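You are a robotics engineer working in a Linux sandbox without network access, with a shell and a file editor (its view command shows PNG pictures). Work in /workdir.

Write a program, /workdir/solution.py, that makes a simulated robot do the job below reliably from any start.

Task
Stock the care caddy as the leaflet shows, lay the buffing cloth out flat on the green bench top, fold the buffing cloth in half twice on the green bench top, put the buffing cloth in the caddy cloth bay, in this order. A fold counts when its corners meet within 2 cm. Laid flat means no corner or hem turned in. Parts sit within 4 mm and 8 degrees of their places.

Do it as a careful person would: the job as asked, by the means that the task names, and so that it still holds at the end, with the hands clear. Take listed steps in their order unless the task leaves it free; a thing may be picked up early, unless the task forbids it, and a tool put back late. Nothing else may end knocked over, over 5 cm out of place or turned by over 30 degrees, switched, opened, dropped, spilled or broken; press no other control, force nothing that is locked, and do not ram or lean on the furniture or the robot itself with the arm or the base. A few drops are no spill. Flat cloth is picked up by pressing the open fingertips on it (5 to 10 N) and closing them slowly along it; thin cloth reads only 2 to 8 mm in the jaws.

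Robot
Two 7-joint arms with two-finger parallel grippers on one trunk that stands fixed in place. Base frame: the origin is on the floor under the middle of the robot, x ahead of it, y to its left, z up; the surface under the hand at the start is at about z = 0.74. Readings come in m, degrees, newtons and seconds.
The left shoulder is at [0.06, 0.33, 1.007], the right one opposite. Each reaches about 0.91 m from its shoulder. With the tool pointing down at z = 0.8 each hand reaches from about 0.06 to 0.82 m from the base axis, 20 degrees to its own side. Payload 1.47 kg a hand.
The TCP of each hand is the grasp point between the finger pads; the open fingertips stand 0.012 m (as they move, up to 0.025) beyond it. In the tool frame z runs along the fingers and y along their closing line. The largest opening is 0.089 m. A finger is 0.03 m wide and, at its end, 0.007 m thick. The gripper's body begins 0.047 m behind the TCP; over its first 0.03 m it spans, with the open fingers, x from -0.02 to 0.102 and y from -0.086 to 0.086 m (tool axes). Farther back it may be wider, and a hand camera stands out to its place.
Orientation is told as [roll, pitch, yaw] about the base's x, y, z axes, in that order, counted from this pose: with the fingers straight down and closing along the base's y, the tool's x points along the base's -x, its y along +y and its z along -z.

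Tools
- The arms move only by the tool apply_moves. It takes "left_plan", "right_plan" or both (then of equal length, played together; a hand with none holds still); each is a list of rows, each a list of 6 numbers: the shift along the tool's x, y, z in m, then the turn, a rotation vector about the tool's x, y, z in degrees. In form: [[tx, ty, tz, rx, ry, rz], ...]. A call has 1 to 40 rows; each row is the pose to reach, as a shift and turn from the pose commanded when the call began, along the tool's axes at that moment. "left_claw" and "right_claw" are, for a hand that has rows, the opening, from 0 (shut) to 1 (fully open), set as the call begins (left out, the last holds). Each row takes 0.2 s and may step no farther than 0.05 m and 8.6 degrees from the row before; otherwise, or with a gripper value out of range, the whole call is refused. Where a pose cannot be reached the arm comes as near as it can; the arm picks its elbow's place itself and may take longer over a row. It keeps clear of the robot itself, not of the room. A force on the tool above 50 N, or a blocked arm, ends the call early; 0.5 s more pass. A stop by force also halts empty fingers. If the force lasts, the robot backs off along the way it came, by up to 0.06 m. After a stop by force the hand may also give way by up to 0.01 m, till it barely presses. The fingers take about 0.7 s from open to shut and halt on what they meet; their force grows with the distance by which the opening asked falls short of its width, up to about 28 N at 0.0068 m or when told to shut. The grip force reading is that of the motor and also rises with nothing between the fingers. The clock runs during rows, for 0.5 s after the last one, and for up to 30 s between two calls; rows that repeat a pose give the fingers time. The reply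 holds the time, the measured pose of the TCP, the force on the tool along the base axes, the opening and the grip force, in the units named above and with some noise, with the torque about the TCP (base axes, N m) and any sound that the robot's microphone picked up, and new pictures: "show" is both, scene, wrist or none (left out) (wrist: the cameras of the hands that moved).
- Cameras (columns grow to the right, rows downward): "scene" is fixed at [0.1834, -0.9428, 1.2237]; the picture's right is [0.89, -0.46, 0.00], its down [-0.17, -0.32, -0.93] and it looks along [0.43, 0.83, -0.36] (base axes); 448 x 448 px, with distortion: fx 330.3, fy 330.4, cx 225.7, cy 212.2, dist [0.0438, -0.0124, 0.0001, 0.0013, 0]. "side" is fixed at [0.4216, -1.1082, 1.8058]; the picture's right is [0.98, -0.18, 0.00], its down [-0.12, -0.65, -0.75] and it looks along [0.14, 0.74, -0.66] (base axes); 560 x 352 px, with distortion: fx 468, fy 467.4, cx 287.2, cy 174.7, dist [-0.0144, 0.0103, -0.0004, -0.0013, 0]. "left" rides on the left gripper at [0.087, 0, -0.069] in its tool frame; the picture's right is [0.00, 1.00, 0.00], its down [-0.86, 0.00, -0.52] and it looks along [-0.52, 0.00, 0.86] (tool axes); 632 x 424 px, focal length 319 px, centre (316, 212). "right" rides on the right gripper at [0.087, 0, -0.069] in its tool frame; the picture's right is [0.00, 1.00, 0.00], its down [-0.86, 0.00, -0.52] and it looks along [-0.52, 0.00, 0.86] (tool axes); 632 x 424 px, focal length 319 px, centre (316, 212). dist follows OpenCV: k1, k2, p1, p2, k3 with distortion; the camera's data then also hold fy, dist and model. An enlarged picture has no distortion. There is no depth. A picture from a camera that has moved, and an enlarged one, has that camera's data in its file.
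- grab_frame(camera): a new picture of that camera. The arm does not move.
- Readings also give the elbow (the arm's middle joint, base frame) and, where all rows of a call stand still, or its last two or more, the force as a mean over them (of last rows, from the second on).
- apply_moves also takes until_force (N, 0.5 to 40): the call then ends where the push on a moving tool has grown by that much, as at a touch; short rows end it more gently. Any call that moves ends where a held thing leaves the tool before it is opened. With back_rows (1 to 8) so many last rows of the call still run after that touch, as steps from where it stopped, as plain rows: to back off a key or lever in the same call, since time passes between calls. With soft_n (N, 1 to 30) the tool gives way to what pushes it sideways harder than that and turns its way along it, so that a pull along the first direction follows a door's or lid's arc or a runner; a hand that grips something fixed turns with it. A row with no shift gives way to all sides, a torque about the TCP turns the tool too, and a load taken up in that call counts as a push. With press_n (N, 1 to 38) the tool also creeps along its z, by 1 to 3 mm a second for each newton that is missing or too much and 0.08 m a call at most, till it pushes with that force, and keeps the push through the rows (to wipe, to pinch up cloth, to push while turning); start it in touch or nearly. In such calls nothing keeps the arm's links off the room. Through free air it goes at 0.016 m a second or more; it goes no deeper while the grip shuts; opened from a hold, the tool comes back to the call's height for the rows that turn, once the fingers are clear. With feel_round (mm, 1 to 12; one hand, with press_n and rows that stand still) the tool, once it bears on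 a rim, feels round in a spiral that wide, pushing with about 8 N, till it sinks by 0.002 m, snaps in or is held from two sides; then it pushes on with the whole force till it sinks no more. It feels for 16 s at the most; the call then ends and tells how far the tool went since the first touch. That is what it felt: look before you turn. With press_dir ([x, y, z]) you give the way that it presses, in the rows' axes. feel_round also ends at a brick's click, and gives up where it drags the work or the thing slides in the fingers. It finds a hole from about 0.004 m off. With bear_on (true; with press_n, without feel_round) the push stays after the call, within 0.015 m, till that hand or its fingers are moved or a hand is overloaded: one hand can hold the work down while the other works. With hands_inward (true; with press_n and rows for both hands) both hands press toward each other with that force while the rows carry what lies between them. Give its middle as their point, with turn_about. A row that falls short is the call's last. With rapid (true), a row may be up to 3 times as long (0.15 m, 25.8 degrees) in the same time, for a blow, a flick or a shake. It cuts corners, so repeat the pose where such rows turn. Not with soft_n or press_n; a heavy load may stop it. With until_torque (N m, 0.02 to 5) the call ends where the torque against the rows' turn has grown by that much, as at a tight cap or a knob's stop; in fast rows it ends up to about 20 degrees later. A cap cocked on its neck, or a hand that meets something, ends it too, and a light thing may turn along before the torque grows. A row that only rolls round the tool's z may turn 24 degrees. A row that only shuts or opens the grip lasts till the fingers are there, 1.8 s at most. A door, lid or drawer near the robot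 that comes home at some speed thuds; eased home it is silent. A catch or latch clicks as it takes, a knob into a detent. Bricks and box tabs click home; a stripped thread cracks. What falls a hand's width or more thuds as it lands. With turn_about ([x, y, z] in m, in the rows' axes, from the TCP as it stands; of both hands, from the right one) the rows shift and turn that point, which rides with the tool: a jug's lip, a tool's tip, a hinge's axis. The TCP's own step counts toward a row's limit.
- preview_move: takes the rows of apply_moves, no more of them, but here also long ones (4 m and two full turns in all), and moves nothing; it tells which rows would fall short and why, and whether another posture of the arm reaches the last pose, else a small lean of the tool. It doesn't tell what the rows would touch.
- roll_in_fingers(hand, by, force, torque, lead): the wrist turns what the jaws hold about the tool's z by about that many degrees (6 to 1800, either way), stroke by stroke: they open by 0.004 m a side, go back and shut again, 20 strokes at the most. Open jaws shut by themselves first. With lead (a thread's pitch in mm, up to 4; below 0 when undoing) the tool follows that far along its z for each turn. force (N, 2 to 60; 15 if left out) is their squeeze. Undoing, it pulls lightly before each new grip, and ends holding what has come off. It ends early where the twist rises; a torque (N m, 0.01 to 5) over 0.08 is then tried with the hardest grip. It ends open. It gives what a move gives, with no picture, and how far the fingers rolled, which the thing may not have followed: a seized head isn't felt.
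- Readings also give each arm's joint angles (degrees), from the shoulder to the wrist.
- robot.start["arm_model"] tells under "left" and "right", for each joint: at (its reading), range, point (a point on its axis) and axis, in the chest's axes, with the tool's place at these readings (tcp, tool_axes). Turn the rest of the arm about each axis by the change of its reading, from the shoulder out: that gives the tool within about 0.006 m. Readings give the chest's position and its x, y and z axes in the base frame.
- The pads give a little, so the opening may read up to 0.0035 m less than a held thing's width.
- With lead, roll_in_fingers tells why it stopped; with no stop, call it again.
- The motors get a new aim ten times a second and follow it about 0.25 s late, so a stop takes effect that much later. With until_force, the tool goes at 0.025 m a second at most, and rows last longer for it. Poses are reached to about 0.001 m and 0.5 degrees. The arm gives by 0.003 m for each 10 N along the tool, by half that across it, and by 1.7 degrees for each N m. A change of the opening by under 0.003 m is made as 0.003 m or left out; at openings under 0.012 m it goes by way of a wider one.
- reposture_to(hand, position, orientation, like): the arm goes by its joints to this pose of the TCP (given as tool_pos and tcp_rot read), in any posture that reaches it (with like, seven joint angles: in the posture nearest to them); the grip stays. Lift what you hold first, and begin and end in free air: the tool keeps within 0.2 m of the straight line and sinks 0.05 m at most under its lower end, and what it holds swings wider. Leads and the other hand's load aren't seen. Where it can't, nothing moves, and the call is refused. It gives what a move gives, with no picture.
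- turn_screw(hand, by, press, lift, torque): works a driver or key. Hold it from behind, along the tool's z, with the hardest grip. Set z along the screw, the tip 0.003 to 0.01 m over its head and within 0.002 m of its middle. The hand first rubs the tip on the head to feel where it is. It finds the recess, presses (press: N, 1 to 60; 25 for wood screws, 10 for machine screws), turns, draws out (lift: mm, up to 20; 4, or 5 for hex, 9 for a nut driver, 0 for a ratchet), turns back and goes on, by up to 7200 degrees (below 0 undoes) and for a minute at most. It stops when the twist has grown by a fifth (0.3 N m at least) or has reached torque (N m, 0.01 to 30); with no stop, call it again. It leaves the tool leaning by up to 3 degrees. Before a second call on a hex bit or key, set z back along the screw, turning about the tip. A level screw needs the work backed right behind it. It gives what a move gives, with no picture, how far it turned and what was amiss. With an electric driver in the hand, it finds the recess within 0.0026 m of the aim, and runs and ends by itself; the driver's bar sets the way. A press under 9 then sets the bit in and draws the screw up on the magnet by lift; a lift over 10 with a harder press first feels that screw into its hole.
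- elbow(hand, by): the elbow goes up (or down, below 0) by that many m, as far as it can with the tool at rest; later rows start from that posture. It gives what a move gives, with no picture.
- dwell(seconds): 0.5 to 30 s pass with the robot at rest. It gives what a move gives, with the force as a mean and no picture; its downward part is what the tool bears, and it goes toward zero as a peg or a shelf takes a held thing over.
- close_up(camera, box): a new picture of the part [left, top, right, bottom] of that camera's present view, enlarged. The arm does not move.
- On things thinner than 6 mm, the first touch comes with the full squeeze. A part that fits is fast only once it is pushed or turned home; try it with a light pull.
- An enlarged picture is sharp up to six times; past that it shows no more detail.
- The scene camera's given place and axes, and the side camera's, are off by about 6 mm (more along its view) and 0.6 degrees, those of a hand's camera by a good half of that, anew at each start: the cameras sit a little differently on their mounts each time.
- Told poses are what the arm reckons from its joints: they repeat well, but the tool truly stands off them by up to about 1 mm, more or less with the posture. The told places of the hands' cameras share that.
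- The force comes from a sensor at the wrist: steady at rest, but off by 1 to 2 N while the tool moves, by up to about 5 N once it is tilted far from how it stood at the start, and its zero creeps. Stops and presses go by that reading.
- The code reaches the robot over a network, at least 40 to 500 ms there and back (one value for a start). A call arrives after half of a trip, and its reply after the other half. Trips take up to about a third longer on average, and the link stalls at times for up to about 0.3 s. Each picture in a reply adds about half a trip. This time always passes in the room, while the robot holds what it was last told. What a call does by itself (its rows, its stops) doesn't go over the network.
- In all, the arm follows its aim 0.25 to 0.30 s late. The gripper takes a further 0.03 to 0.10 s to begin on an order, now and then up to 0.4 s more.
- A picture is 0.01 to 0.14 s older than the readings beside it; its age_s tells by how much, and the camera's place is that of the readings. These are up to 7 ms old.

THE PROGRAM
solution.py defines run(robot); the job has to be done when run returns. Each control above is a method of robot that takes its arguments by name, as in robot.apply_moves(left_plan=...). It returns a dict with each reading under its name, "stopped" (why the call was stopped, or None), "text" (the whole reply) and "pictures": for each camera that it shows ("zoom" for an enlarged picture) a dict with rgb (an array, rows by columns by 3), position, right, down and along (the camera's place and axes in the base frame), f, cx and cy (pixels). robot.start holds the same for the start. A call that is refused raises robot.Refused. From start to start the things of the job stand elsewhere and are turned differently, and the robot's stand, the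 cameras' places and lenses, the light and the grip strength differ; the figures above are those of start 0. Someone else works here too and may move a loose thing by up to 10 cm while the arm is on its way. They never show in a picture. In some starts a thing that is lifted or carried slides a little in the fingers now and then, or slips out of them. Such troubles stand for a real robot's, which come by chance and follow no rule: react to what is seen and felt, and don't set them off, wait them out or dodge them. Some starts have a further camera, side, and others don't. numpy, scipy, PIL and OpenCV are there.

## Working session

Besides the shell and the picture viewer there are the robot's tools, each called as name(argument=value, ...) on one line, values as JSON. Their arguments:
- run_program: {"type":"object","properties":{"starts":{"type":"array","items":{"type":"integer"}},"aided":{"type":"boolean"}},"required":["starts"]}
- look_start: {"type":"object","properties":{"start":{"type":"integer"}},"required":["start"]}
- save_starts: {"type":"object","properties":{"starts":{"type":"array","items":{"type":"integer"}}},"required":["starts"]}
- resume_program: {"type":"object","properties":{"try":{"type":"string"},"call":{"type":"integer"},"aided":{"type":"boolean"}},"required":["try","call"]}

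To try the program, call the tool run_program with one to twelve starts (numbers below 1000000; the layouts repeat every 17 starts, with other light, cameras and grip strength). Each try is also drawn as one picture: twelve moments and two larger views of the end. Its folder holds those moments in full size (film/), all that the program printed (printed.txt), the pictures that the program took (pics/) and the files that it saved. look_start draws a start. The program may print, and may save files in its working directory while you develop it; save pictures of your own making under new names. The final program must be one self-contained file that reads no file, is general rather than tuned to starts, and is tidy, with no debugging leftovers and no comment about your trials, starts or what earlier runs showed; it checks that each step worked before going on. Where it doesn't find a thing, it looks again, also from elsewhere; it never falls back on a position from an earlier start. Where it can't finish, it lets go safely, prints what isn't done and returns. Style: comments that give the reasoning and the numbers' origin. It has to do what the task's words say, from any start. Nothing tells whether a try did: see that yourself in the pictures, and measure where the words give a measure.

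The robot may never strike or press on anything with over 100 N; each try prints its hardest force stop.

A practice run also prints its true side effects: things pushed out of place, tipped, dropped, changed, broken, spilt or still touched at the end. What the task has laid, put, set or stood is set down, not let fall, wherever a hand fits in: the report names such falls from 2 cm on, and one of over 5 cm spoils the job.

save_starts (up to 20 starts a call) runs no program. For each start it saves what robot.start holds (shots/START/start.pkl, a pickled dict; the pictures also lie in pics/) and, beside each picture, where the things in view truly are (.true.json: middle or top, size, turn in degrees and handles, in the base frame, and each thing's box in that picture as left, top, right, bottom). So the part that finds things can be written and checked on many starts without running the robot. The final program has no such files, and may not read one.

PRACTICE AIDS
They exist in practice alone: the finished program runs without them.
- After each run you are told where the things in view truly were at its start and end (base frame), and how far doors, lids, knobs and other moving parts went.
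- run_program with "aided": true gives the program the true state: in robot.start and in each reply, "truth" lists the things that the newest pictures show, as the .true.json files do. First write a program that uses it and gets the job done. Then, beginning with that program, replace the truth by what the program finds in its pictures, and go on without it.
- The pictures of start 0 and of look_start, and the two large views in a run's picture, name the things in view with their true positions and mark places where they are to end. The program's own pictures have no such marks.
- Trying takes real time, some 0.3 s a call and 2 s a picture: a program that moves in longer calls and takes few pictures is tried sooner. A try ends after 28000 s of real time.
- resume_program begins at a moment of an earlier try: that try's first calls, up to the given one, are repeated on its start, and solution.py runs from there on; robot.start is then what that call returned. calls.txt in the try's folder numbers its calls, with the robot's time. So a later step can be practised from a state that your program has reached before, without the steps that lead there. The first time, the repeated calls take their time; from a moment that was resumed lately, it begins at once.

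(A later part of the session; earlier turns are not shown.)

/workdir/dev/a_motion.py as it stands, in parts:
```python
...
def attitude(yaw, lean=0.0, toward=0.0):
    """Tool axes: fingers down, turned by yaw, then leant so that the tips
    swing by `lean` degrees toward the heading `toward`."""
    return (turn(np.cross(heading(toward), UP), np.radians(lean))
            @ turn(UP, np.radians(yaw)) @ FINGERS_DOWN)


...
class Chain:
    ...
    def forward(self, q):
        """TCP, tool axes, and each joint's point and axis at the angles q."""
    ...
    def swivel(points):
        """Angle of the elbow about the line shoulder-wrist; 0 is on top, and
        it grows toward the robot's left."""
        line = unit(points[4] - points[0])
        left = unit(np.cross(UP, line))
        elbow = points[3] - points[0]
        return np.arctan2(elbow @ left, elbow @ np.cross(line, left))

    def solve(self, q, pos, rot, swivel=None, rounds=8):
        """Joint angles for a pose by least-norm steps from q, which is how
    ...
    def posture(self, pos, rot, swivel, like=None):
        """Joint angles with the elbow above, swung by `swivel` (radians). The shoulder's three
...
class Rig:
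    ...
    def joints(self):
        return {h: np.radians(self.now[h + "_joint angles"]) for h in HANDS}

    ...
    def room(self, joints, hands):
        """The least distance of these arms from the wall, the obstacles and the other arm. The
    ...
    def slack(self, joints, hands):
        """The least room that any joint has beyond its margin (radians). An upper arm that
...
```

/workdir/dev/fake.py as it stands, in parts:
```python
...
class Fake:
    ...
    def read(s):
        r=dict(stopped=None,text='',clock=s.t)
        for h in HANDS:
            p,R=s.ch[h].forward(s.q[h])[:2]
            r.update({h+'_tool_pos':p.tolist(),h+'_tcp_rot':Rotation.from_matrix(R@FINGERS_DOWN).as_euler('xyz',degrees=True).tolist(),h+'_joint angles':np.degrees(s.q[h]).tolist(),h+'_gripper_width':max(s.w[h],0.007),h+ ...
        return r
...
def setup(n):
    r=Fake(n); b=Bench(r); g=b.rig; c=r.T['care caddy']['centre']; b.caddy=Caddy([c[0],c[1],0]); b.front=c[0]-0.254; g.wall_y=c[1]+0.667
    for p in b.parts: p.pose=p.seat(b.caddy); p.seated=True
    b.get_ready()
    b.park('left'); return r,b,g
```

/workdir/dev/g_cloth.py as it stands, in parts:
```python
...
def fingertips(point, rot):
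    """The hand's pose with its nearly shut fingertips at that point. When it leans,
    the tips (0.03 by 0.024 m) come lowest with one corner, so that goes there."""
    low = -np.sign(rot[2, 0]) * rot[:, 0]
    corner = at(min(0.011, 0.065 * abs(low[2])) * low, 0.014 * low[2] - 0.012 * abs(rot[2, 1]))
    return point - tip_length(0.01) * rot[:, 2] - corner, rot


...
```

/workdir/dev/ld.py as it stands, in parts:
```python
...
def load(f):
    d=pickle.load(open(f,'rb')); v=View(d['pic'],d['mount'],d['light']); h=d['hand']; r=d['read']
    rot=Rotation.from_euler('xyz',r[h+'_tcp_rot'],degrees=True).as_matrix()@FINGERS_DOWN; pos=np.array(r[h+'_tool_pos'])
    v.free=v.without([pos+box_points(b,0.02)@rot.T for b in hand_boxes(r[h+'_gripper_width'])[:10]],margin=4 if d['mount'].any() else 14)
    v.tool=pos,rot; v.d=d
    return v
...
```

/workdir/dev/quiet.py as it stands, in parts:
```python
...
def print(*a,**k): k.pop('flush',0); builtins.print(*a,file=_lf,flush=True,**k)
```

View /workdir/v/a.png

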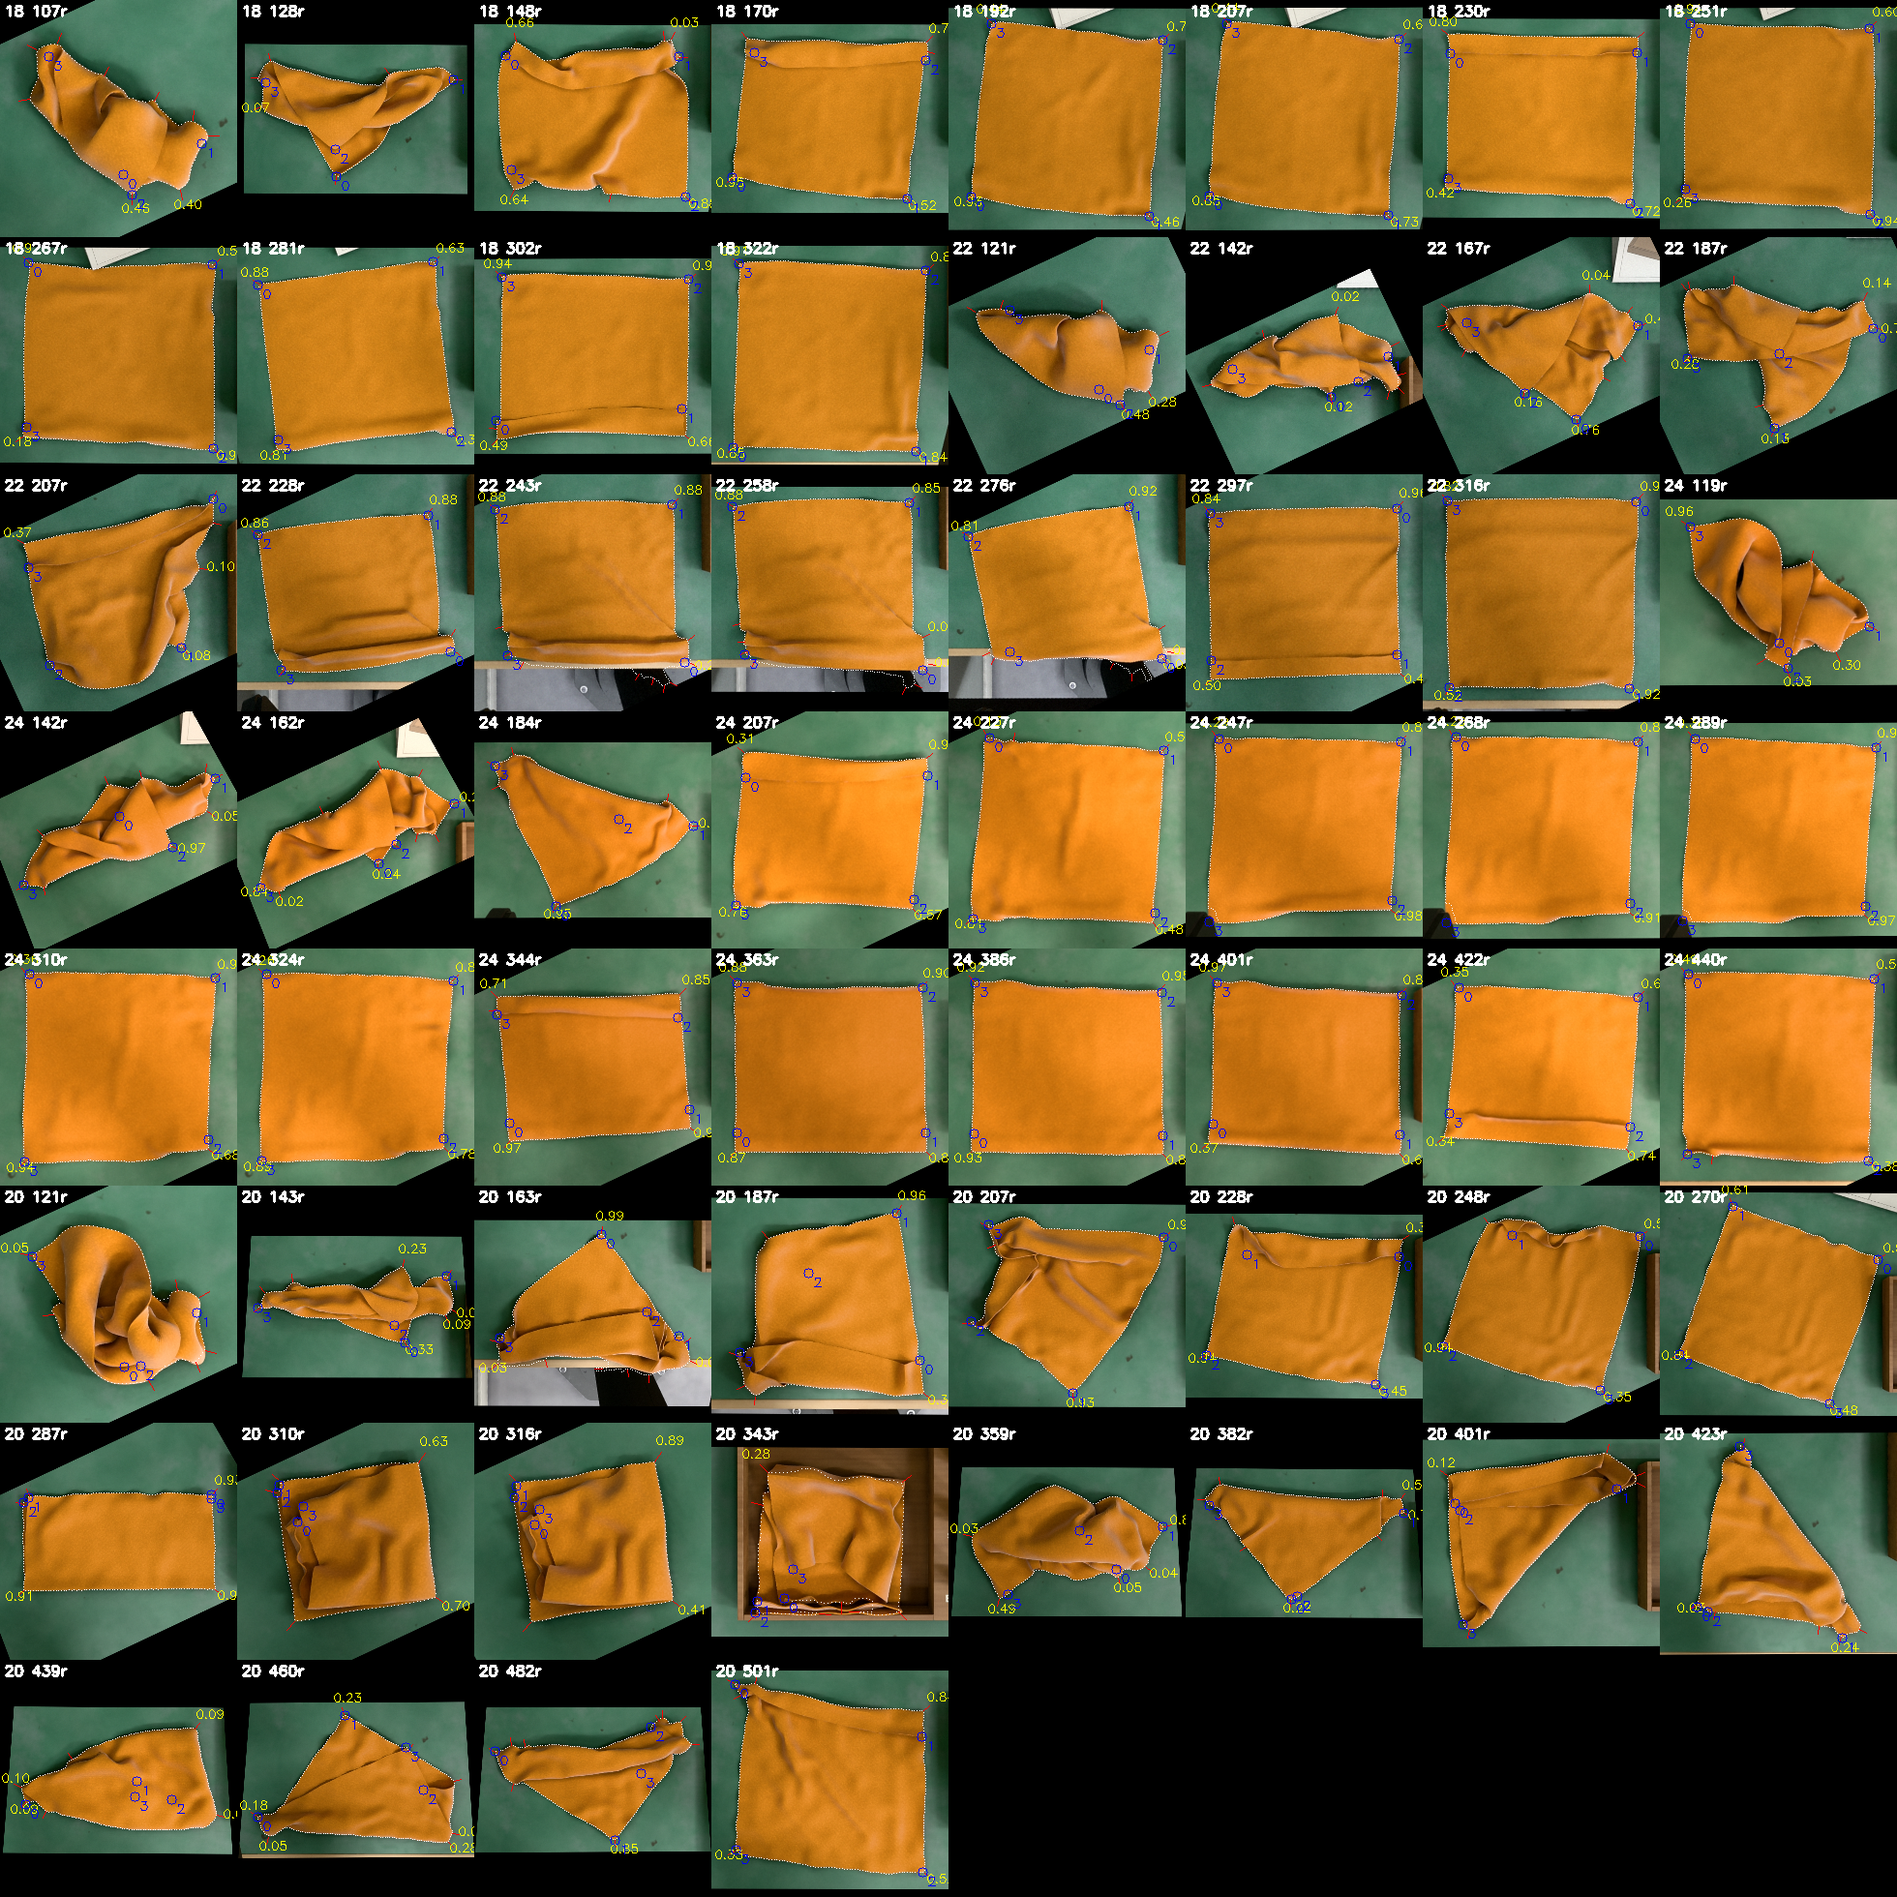

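```bash
cd /workdir; N=245 TOP=1 python3 dev/story.py 083/25 083/27 083/21:0:370 083/26:0:400
```

```text
67
```

View /workdir/v/a.png

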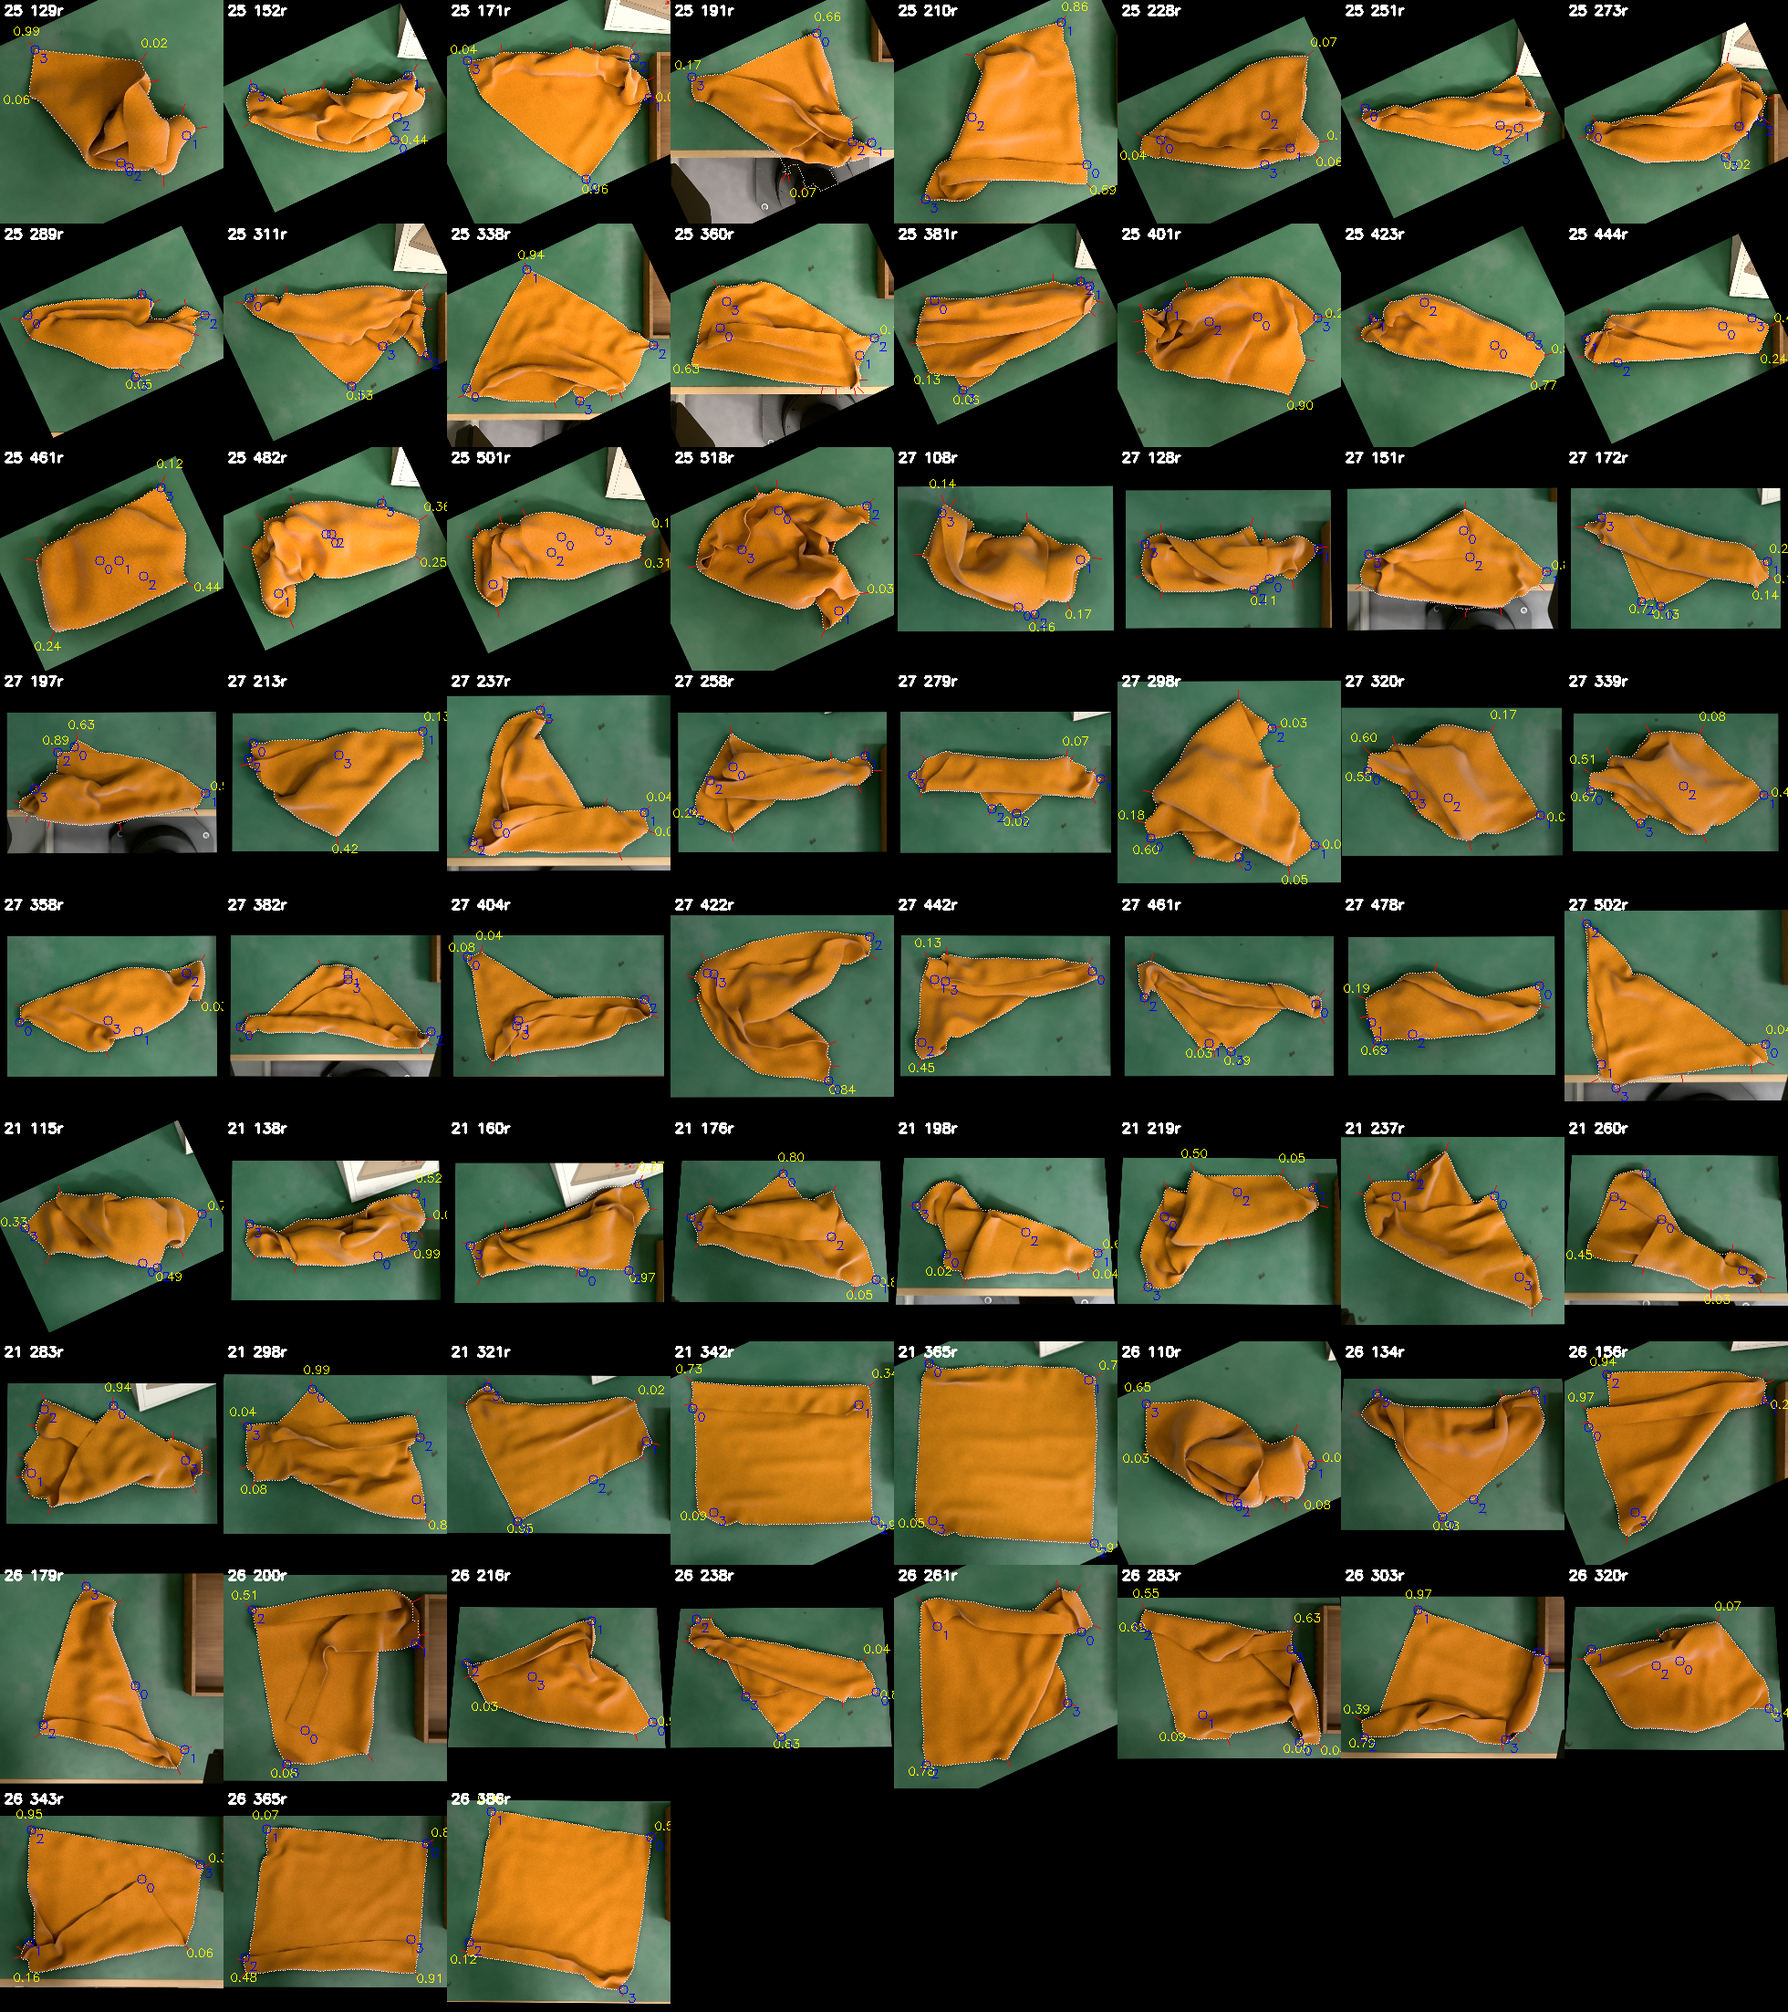

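```bash
cd /workdir; cp -r dev dev_bak10; cat dev/t_plan.py dev/fake.py; grep -n "wallx\|BOXED\|leant\|WHY" runs/083_start23/log.txt | cut -c1-260 | head -20; python3 - <<'E'
import pickle
d=pickle.load(open('/workdir/shots/0/start.pkl','rb')); import pprint; pprint.pprint(d['arm_model']['left'],width=200)
E
```

```text
import os
exec(open('/workdir/dev/fake.py').read())
VAR=eval(os.environ.get("VAR","{}")); Cloth.variant=lambda s,k,d:VAR.get(k,d)
def dbg(s,tag,hands,*a):
    if tag in('chose','fold','away','wipe','again'): print(' ',*[(np.array(x)*1e3).round().astype(int).tolist() for x in (a if tag=='wipe' else a[-1:])],end='')
    if tag=='stretched': print(' span%.2f'%(s.rig.pose('left')[0][1]-s.rig.pose('right')[0][1]),end='')
    if tag in('shut','scoop','laid'): print('  ',*[f"{h[0]}:yaw{bearing(-s.rig.pose(h)[1][:,0])%360:.0f} ln{np.degrees(np.arccos(-s.rig.pose(h)[1][2,2])):.0f} sw{np.degrees(Chain.swivel(s.rig.chain[h].forward(s.rig.joints()[h])[2])):.0f}" for h in hands],end='')
Cloth.debug=dbg
def mk(poly,only=None):
    c=np.mean(poly,0); R=attitude(180); v=View(dict(rgb=np.full((600,600,3),100,np.uint8),f=600,cx=300,cy=300,position=at(c,1.24),right=[0,-1,0],down=[-1,0,0],along=[0,0,-1]))
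    px=np.zeros((600,600),np.uint8); cv2.fillPoly(px,[v.project(np.array([at(p,BENCH) for p in poly])).round().astype(np.int32)],1)
    o=Outline(v,px,v.free,BENCH+0.002); T=o.tips()
    if only is not None: T=[t for t in T if min(np.linalg.norm(t.point-poly[i]) for i in only)<0.02]
    o.tips=lambda:T; return o
_prep=Rig.prepare
def prep(g,paths):
    x=_prep(g,paths)
    if len(paths)==2 and not x:
        J=g.joints(); print('prep',x,round(g.room(J,paths),4),[np.degrees(q).round() for q in J.values()])
        rows=g.rows({h:g.pose(h) for h in paths},paths,0.05,12.)
        for ps in zip(*rows.values()):
            J=dict(J,**{h:g.chain[h].solve(J[h],*p) for h,p in zip(rows,ps)})
            if any(q is None for q in J.values()): print('unreach',ps); break
            print('   ',[(p[0]*1000).round() for p in ps],[round(np.degrees(Chain.swivel(g.chain[h].forward(J[h])[2]))) for h in J],round(g.slack(J,rows),2),round(g.room(J,rows),4),np.degrees(J['left']).round())
    return x
Rig.prepare=prep; Bench.recheck_caddy=lambda s,v:True; hand_view0=hand_view
def hand_view(rig,hand,reply=None): return hand_view0(rig,hand,reply) if reply else None
for n in map(int,sys.argv[1:]):
    r,b,g=setup(n); c=Cloth(b); print('\nstart',n,round(c.front,3),round(c.right,3),b.leaflet,end='')
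    def look():
        b.park('left'); P=c.viewpoint(c.spot); b.travel('right',P); print(' view',(P[0]+P[1]@CAMERA_AT-c.spot)[:2].round(2),end='')
    def step(name,f):
        t=time.time(); t1=r.t; k=r.rep; print('\n ',name,end='')
        try: look(); x=f()
        except Failed as e: print(' FAILED',e,end=''); c.holding=[]
        else: print(' ->',x,end='')
        print(f' cpu{time.time()-t:.1f} sim{r.t-t1:.0f} rep{r.rep-k}',end='')
    h=at(r.T['buffing cloth']['centre'],BENCH); m=c.middle; S=SIDE/2
    H=[h+(0.03,0.12,0),h+(-0.06,0.02,0),h+(-0.02,-0.1,0),h+(0.06,-0.02,0)]
    if 'F' not in os.environ: step('trail',lambda:c.trail(mk(H)))
    C=[m+(-S,S,0),m+(-S,-S,0),m+(S,-S,0),m+(S,S,0)]
    for nm,only in (('near',(0,1)),('far',(2,3)))*('F' not in os.environ): step(nm,lambda:c.lay_out(mk(C,only)))
    def rect(t,w,a,b): u=np.cross(w,UP); return [t+i*a/2*w+j*b/2*u for i,j in ((1,1),(1,-1),(-1,-1),(-1,1))]
    def wp(fl):
        o=mk(C); o.flaps=lambda:fl; c.wiped=[]; return c.wipe(o)
    if 'F' not in os.environ:
        step('wipefar',lambda:wp([(m+(S-0.08,s*(S-0.04),0),0) for s in (1,-1)]))
        step('wipenear',lambda:wp([(m+(-S+0.06,s*(S-0.04),0),180) for s in (1,-1)]))
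        for i in range(4): step('wipec%d'%i,lambda:wp([(m+0.72*(C[i]-m),bearing(C[i]-m))]))
    c.folds=0; step('fold1',lambda:c.fold_first(mk(C)))
    if c.folds==1: step('fold2',lambda:c.fold_again(mk(rect(c.spot,heading(0),S,SIDE))))
    if c.folds==2: step('bay',lambda:c.put_away(mk(rect(c.spot,heading(0),S,S))))
# kinematic stand-in for the robot, for trying plans offline
import sys,pickle,glob,json,time
exec(''.join(open(f).read() for f in sorted(glob.glob('/workdir/dev/[a-h]_*.py'))))
np.set_printoptions(precision=3,suppress=True,linewidth=170)
class Fake:
    def __init__(s,n):
        s.start=pickle.load(open(f'/workdir/shots/{n}/start.pkl','rb')); s.T={}
        for f in glob.glob(f'/workdir/shots/{n}/pics/*.true.json'):
            for t in json.load(open(f))['things']: s.T[t['name']]=t
        s.ch={h:Chain(s.start['arm_model'][h],np.array(s.start['chest position'])) for h in HANDS}
        s.q={h:np.radians(s.start[h+'_joint angles']) for h in HANDS}; s.w={h:0.089 for h in HANDS}; s.t=0; s.rep=0
    def read(s):
        r=dict(stopped=None,text='',clock=s.t)
        for h in HANDS:
            p,R=s.ch[h].forward(s.q[h])[:2]
            r.update({h+'_tool_pos':p.tolist(),h+'_tcp_rot':Rotation.from_matrix(R@FINGERS_DOWN).as_euler('xyz',degrees=True).tolist(),h+'_joint angles':np.degrees(s.q[h]).tolist(),h+'_gripper_width':max(s.w[h],0.007),h+'_wrist_force':[0,0,0]})
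        return r
    def apply_moves(s,**k):
        for h in HANDS:
            if h+'_plan' in k:
                p,R=s.ch[h].forward(s.q[h])[:2]; rows=k[h+'_plan']
                if k.get('until_force')==2.0: rows=rows[:3]
                for row in rows:
                    q=s.ch[h].solve(s.q[h],p+R@row[:3],R@Rotation.from_rotvec(row[3:],degrees=True).as_matrix(),rounds=20); s.q[h]=s.q[h] if q is None else q
                if h+'_claw' in k: s.w[h]=k[h+'_claw']*0.089
        s.t+=0.2*len(rows)+0.7
        return s.read()
    def reposture_to(s,hand,position,orientation,like):
        s.q[hand]=np.radians(like); s.t+=2; s.rep+=1; return s.read()
def setup(n):
    r=Fake(n); b=Bench(r); g=b.rig; c=r.T['care caddy']['centre']; b.caddy=Caddy([c[0],c[1],0]); b.front=c[0]-0.254; g.wall_y=c[1]+0.667
    for p in b.parts: p.pose=p.seat(b.caddy); p.seated=True
    b.get_ready()
    b.park('left'); return r,b,g
64:   ! 277 the left forearm leant on something, up to 36 N
66:   ! 278 the left forearm leant on something, up to 122 N
69:   BOXED left
70:   ! 279 the left forearm leant on something, up to 80 N
73:   BOXED left
74:   ! 280 the left forearm leant on something, up to 72 N
77:   BOXED left
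78:   ! 281 the left forearm leant on something, up to 75 N
81:   WHY ['left'] [array([408., 243., 914.])] [array([ 62., -14., -40., 140., -17.,  54.,  30.]), array([ -4.,  29.,  52., 120., -33.,  47.,  68.])] (np.float64(0.11), np.float64(-0.041))
83:   BOXED left
84:   ! 282 the left forearm leant on something, up to 72 N
87:   BOXED left
89:   BOXED left
91:   WHY ['left'] [array([ 435.,  231., 1049.])] [array([ 54., -15., -30., 114.,  -9.,  80.,  23.]), array([ -4.,  29.,  52., 120., -33.,  48.,  68.])] (np.float64(0.1), np.float64(-0.028))
{'at': [38.83, -17.84, -14.96, 120.32, -4.63, 77.15, -154.24],
 'axis': [[0.0, 0.0, -1.0], [0.627, 0.779, 0.0], [0.2386, -0.192, -0.9519], [0.4142, 0.9067, -0.0791], [-0.8787, 0.4211, 0.2251], [0.4321, 0.9019, -0.0005], [0.0027, -0.0007, 1.0]],
 'point': [[0.06, 0.33, 0.0], [0.06, 0.33, 0.0], [-0.0099, 0.3863, 0.2789], [0.0362, 0.3666, 0.2945], [0.3555, 0.2205, 0.2926], [0.3555, 0.2205, 0.2926], [0.4238, 0.1877, 0.1954]],
 'range': [[-175.0, 175.0], [-116.0, 118.0], [-175.0, 175.0], [-3.0, 181.0], [-175.0, 175.0], [-95.0, 178.0], [-175.0, 175.0]],
 'slides': [False, False, False, False, False, False, False],
 'tcp': [0.4234, 0.1879, 0.0456],
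 'tool_axes': [[-1.0, -0.0029, 0.0027], [-0.0029, 1.0, 0.0008], [-0.0027, 0.0007, -1.0]]}
```

View /workdir/start0/pics/000_side.png

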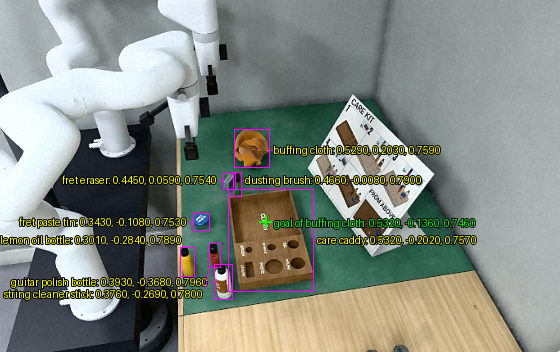

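```bash
cd /workdir; sed -n 1,3p runs/083_start23/log.txt | cut -c1-300; sed -n 58,96p runs/083_start23/log.txt | cut -c1-330; sed -n 268,284p runs/083_start23/calls.txt; ls runs/083_start23/pics | head -3; cat runs/083_start23/printed.txt | head
```

```text
   WIDE 2 left [ 27.  -4.  -4. 105.  -0.  80.  -7.] [-50. -13.  66. 105.  12.  81. -17.] [0.4804, 0.1547, 1.0702]
   WIDE 3 left [-46. -11.  63. 105.  10.  80. -16.] [ 115.   24. -107.  104.   23.   84.  -26.] [0.4804, 0.1547, 1.0702]
cad [ 631.8 -203.     0. ] 0.11 ['oil'] 0.3850000000000008 0.478
#241 t=501 wipe [418, 61, -136]
#256 t=523 LOOK folds=None open=0.79 whole=True sides [307, 182, 294, 289] stray 9 mid [475, 138] truth [[359, 318, 736], [369, 83, 721], [533, -35, 760], [629, 229, 742]] 0.81 0.76 apart 
#256 t=523 chose [357, 313, 742] [629, 227, 742] [313, 951, 640] [90, -1, 250, 0]
#264 t=552 shut r[594, 241, 746] yaw255 ln20 sw-32 F[-5.7, 1.7, 8.0] w3.2 l[400, 284, 742] yaw278 ln1 sw-56 F[4.5, -1.8, 6.7] w2.1
#272 t=567 stretched l[745, 231, 1019] yaw180 ln10 sw-35 F[-0.5, -4.0, 0.5] w2.1 r[740, 38, 1028] yaw177 ln30 sw-34 F[-0.9, 4.2, -0.1] w2.9
#274 t=571 laid r[484, 29, 757] yaw180 ln0 sw-28 F[-1.3, 11.0, 0.1] w3.2 l[485, 235, 756] yaw180 ln0 sw-17 F[0.0, -11.1, 0.3] w4.4
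   ! 277 the left forearm leant on something, up to 36 N
   ! 277 stopped in row 3 (left hand): the arm was blocked (forearm on something outside); the commanded pose is now the measured one
   ! 278 the left forearm leant on something, up to 122 N
   ! 278 hardest press of base, trunk or arm so far: 116 N
   ! 278 stopped in row 2 (left hand): the arm was blocked (forearm on something outside); the commanded pose is now the measured one
   BOXED left
   ! 279 the left forearm leant on something, up to 80 N
   ! 279 hardest press of base, trunk or arm so far: 116 N
   ! 279 stopped in row 3 (left hand): the arm was blocked (forearm on something outside); the commanded pose is now the measured one
   BOXED left
   ! 280 the left forearm leant on something, up to 72 N
   ! 280 hardest press of base, trunk or arm so far: 116 N
   ! 280 stopped in row 3 (left hand): the arm was blocked; the commanded pose is now the measured one
   BOXED left
   ! 281 the left forearm leant on something, up to 75 N
   ! 281 hardest press of base, trunk or arm so far: 116 N
   ! 281 stopped in row 5 (left hand): the arm was blocked; the commanded pose is now the measured one
   WHY ['left'] [array([408., 243., 914.])] [array([ 62., -14., -40., 140., -17.,  54.,  30.]), array([ -4.,  29.,  52., 120., -33.,  47.,  68.])] (np.float64(0.11), np.float64(-0.041))
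With the cloth: there is no clear way for the left arm.
   BOXED left
   ! 282 the left forearm leant on something, up to 72 N
   ! 282 hardest press of base, trunk or arm so far: 116 N
   ! 282 stopped in row 6 (left hand): the arm was blocked (forearm on something outside); the commanded pose is now the measured one
   BOXED left
   ! 283 hardest press of base, trunk or arm so far: 116 N
   BOXED left
   ! 284 hardest press of base, trunk or arm so far: 116 N
   WHY ['left'] [array([ 435.,  231., 1049.])] [array([ 54., -15., -30., 114.,  -9.,  80.,  23.]), array([ -4.,  29.,  52., 120., -33.,  48.,  68.])] (np.float64(0.1), np.float64(-0.028))
With the cloth: there is no clear way for the left arm.
   WIDE 285 left [ 54. -15. -30. 114.  -9.  80.  23.] [-16. -15.  31. 114.   6.  79.  10.] [0.4493, 0.1965, 1.0613]
   ! 285 hardest press of base, trunk or arm so far: 116 N
   WIDE 286 left [-16. -15.  32. 114.   7.  79.   9.] [ 129.   27. -123.  114.   21.   83.   -3.] [0.4493, 0.1965, 1.0613]
   ! 286 hardest press of base, trunk or arm so far: 116 N
268 557.0 s reposture_to
269 558.9 s reposture_to
270 560.1 s reposture_to
271 565.0 s apply_moves
272 566.6 s apply_moves
273 570.2 s apply_moves
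274 571.4 s apply_moves
275 573.8 s apply_moves
276 576.3 s apply_moves
277 579.1 s apply_moves
278 581.3 s apply_moves
279 585.8 s apply_moves
280 589.8 s apply_moves
281 592.6 s apply_moves
282 595.6 s apply_moves
283 597.7 s apply_moves
284 599.1 s apply_moves
000_left.json
000_left.png
000_right.json
```

```bash
cd /workdir; cat > dev/t_w23.py <<'E'
exec(open('/workdir/dev/fake.py').read())
r,b,g=setup(6); ch=g.chain['left']; g.wall_y=0.478
P=fingertips(np.array([0.485,0.235,0.756]),attitude(180))
u=ch.posture(*P,np.radians(-30)); q=ch.posture(*P,np.radians(-17),u)
def rep(q,t): J=dict(g.joints(),left=q); print(t,np.degrees(q).round(),'sw',round(np.degrees(ch.swivel(ch.forward(q)[2]))),'slack',round(g.slack(J,['left']),2),'room',round(g.room(J,['left']),3),ch.forward(q)[2][3])
rep(u,'usual')
for tw in (q,ch.posture(*P,np.radians(-17))):
  q=tw; rep(q,'laid')
  for p in [(0.45,0.235,0.78),(0.41,0.235,0.773),(0.41,0.235,0.82),(0.41,0.235,0.86),(0.41,0.235,0.9)]:
    q=ch.solve(q,np.array(p),P[1]); rep(q,p)
for s in (-17,-30,-45,-60):
    q=ch.posture(np.array((0.41,0.235,0.82)),P[1],np.radians(s),u); rep(q,s); rep(ch.solve(ch.solve(q,np.array((0.41,0.235,0.86)),P[1]),np.array((0.41,0.235,0.9)),P[1]),'   up')
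rep(np.radians([ 62., -14., -40., 140., -17.,  54.,  30.]),'stuck')
E
python3 dev/t_w23.py
```

```text
usual [ 80.  33. -66. 133.  47.  43. -21.] sw -30 slack 0.31 room 0.169 [0.139 0.164 1.241]
laid [ 66.  22. -52. 135.  30.  35.  -9.] sw -17 slack 0.12 room 0.145 [0.154 0.22  1.267]
(0.45, 0.235, 0.78) [ 73.  16. -57. 142.  26.  32.  -5.] sw -13 slack 0.01 room 0.124 [0.133 0.241 1.281]
(0.41, 0.235, 0.773) [ 82.   9. -64. 151.  18.  27.   2.] sw -8 slack -0.11 room 0.095 [0.116 0.269 1.293]
(0.41, 0.235, 0.82) [ 86. -15. -73. 149. -24.  38.  33.] sw 15 slack 0.0 room -0.031 [0.106 0.395 1.294]
(0.41, 0.235, 0.86) [ 78. -23. -63. 147. -28.  48.  37.] sw 22 slack 0.14 room -0.063 [0.087 0.43  1.286]
(0.41, 0.235, 0.9) [ 75. -28. -57. 143. -29.  57.  38.] sw 26 slack 0.23 room -0.082 [0.072 0.452 1.278]
laid [ 66.  22. -52. 135.  30.  35.  -9.] sw -17 slack 0.12 room 0.145 [0.154 0.22  1.267]
(0.45, 0.235, 0.78) [ 73.  16. -57. 142.  26.  32.  -5.] sw -13 slack 0.01 room 0.124 [0.133 0.241 1.281]
(0.41, 0.235, 0.773) [ 82.   9. -64. 151.  18.  27.   2.] sw -8 slack -0.11 room 0.095 [0.116 0.269 1.293]
(0.41, 0.235, 0.82) [ 86. -15. -73. 149. -24.  38.  33.] sw 15 slack 0.0 room -0.031 [0.106 0.395 1.294]
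(0.41, 0.235, 0.86) [ 78. -23. -63. 147. -28.  48.  37.] sw 22 slack 0.14 room -0.063 [0.087 0.43  1.286]
(0.41, 0.235, 0.9) [ 75. -28. -57. 143. -29.  57.  38.] sw 26 slack 0.23 room -0.082 [0.072 0.452 1.278]
-17 [ 122.   17. -104.  149.   27.   39.   -5.] sw -17 slack 0.04 room 0.126 [0.064 0.24  1.291]
   up [ 134.   29. -122.  143.   30.   57.   -9.] sw -27 slack 0.25 room 0.154 [0.008 0.213 1.276]
-30 [115.  30. -97. 147.  43.  46. -17.] sw -30 slack 0.26 room 0.169 [0.049 0.182 1.265]
   up [ 126.   37. -116.  142.   38.   62.  -15.] sw -36 slack 0.38 room 0.169 [0.005 0.176 1.256]
-45 [111.  44. -95. 145.  56.  56. -26.] sw -45 slack 0.45 room 0.169 [0.036 0.124 1.22 ]
   up [ 119.   47. -112.  141.   47.   69.  -22.] sw -48 slack 0.52 room 0.169 [0.005 0.131 1.222]
-60 [109.  59. -96. 144.  66.  68. -32.] sw -60 slack 0.47 room 0.169 [0.029 0.079 1.163]
   up [ 113.   58. -110.  140.   55.   78.  -29.] sw -61 slack 0.54 room 0.169 [0.011 0.089 1.175]
stuck [ 62. -14. -40. 140. -17.  54.  30.] sw 10 slack -0.02 room -0.008 [0.075 0.374 1.301]
```

```bash
cd /workdir; sed -n 1,110p dev/b_view.py; grep -n "anyway" dev/*_[a-z]*.py | grep -v "^dev/t_" | cut -c1-170
```

```text
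# ---------------------------------------------------------------------------
# Pictures
# ---------------------------------------------------------------------------
# Each camera has its own cast and brightness, so pictures are scaled till the
# green top has this colour. The paints are ranges of hue (degrees), saturation
# and brightness after that, measured on the things and widened for shadows.
GREEN_TOP = np.array([0.6, 1.0, 0.8], np.float32)
PAINTS = {
    "green": ((128, 172), (0.16, 0.72), (0.20, 1.9)),
    "wood": ((18, 42), (0.38, 0.70), (0.45, 2.3)),
    "orange": ((16, 39), (0.60, 1.00), (0.55, 9.0)),
    "yellow": ((38, 62), (0.55, 1.00), (0.45, 9.0)),
    "red": ((-15, 19), (0.62, 1.00), (0.30, 9.0)),
    "blue": ((198, 230), (0.40, 1.00), (0.35, 9.0)),
    "emerald": ((66, 156), (0.63, 1.00), (0.30, 2.2)),     # glossy: over wood it turns olive
    "grey": ((172, 260), (0.04, 0.40), (0.25, 2.1)),
    "paper": ((-30, 330), (0.00, 0.20), (1.05, 9.0)),
    "white": ((-30, 330), (0.00, 0.26), (0.60, 9.0)),
    "black": ((-30, 330), (0.00, 1.00), (0.00, 1.25)),
}


class View:
    """A picture with its camera. `mount` is how the hand camera truly sits
    against its told place: a shift (m) and a turn (radians) in its own axes.
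    `light` is the green top's colour in this camera, if already known."""

    def __init__(self, picture, mount=np.zeros(6), light=None, spare_light=None):
        self.rgb = np.ascontiguousarray(picture["rgb"])
        self.f, self.middle = picture["f"], np.array([picture["cx"], picture["cy"]])
        axes = np.column_stack([picture["right"], picture["down"], picture["along"]])
        self.told = np.array(picture["position"]), Rotation.from_matrix(axes).as_matrix()
        self.seat(mount)
        smooth = cv2.GaussianBlur(self.rgb.astype(np.float32), (0, 0), 0.8)    # against the grain
        if light is None:
            hue, saturation, value = cv2.split(cv2.cvtColor(smooth, cv2.COLOR_RGB2HSV))
            green = (hue > 115) & (hue < 180) & (saturation > 0.25) & (value > 40)
            light = np.median(smooth[green], 0) if green.mean() > 0.05 else spare_light
        self.light = light
        self.smooth = smooth / 115 if light is None else smooth / light * GREEN_TOP
        self.hue, self.saturation, self.value = cv2.split(cv2.cvtColor(self.smooth, cv2.COLOR_RGB2HSV))
        self.hue[self.hue > 330] -= 360
        self.log = np.log(self.smooth + 0.2)               # in this, edges in shadow count as much
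        self.free = np.ones(self.hue.shape, np.float32)    # 0 where the hand hides the room
        self.painted = {}

    def paint(self, name):
        """1 where the picture has that colour, else 0."""
        if name not in self.painted:
            mask = self.free > 0
            for channel, (low, high) in zip((self.hue, self.saturation, self.value), PAINTS[name]):
                mask &= (channel >= low) & (channel <= high)
            if name == "black":                # a glossy cap's top mirrors the lamp as grey
                mask &= (self.value < 0.75) | (self.saturation < 0.25)
            if name in ("black", "white"):     # as against the green top in shadow, or worn pale
                mask &= (self.hue < 128) | (self.hue > 172) | (self.saturation < 0.2) | (self.value < 0.2)
            self.painted[name] = mask.astype(np.float32)
        return self.painted[name]

    def edges(self):
        """How sharply the colour changes at each pixel; all strong edges count alike."""
        slopes = np.dstack([cv2.Sobel(self.log, cv2.CV_32F, dx, 1 - dx, scale=0.125) for dx in (0, 1)])
        return np.minimum(np.linalg.norm(slopes, axis=2), 0.08)

    def without(self, bodies, margin=3, base=None):
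        """A copy of `free` (or base) with these convex point sets blotted out."""
        mask = (self.free if base is None else base).copy()
        for points in bodies:
            points = points[(points - self.pos) @ self.axes[:, 2] > 0.005]
            if len(points) > 2:
                hull = cv2.convexHull(np.clip(self.project(points), -5000, 5000).round().astype(np.int32))
                cv2.fillConvexPoly(mask, hull, 0)
                if margin:
                    cv2.polylines(mask, [hull], True, 0, 2 * margin)
        return mask

    def seat(self, mount):
        pos, axes = self.told
        self.pos = pos + axes @ mount[:3]
        self.axes = axes @ Rotation.from_rotvec(mount[3:]).as_matrix()

    def project(self, points):
        local = (np.asarray(points) - self.pos) @ self.axes
        return self.f * local[..., :2] / np.maximum(local[..., 2:], 1e-3) + self.middle - 0.5

    def onto(self, pixels, z):
        """Where the rays through these pixels meet the level z."""
        flat = (np.asarray(pixels, float) + 0.5 - self.middle) / self.f
        rays = np.concatenate([flat, np.ones(flat.shape[:-1] + (1,))], -1) @ self.axes.T
        return self.pos + rays * (z - self.pos[2]) / rays[..., 2:]

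    def inside(self, pixels, border=0):
        height, width = self.rgb.shape[:2]
        return ((pixels[..., 0] >= border) & (pixels[..., 0] <= width - 1 - border)
                & (pixels[..., 1] >= border) & (pixels[..., 1] <= height - 1 - border))

    @staticmethod
    def sample(image, pixels):
        """The image's values at these pixels (any shape), 0 outside."""
        flat = np.asarray(pixels, np.float32).reshape(-1, 2)
        padded = np.vstack([flat, np.zeros((1000 - len(flat) % 1000, 2), np.float32)]).reshape(-1, 1000, 2)
        values = cv2.remap(image, np.clip(padded, -9, 9000), None, cv2.INTER_LINEAR)
        return values.reshape((-1,) + image.shape[2:])[:len(flat)].reshape(
            pixels.shape[:-1] + image.shape[2:])


def hand_view(rig, hand, reply=None):
    """A new picture of that hand's camera (or the reply's), with the fingers blotted out."""
dev/a_motion.py:353:    def play(self, paths, step=0.04, degrees=8.0, hold=0, grip=None, anyway=False, **options):
dev/a_motion.py:355:        `anyway` is for short moves that must not be refused, such as letting go and lifting off."""
dev/a_motion.py:357:        if spins is None and not anyway:
dev/d_bench.py:99:            rig.play(path, anyway=True)
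dev/d_bench.py:118:            rig.go(hand, *between(start, middle, 0.5, 0)[:2], step=0.015, degrees=4, anyway=True)
dev/g_cloth.py:178:                      for hand, way in ways.items()}, step=0.01, grip=opening, hold=1, anyway=True, press_n=press)
dev/g_cloth.py:218:        self.rig.play({hand: path[-1:] for hand, path in paths.items()}, step=0.01, anyway=True)
dev/g_cloth.py:230:        rig.play(paths, step=0.02, anyway=True)
dev/g_cloth.py:509:                rig.go(hand, self.fingertip(hand) - tip_length(0.01) * rot[:, 2], rot, anyway=True)
```

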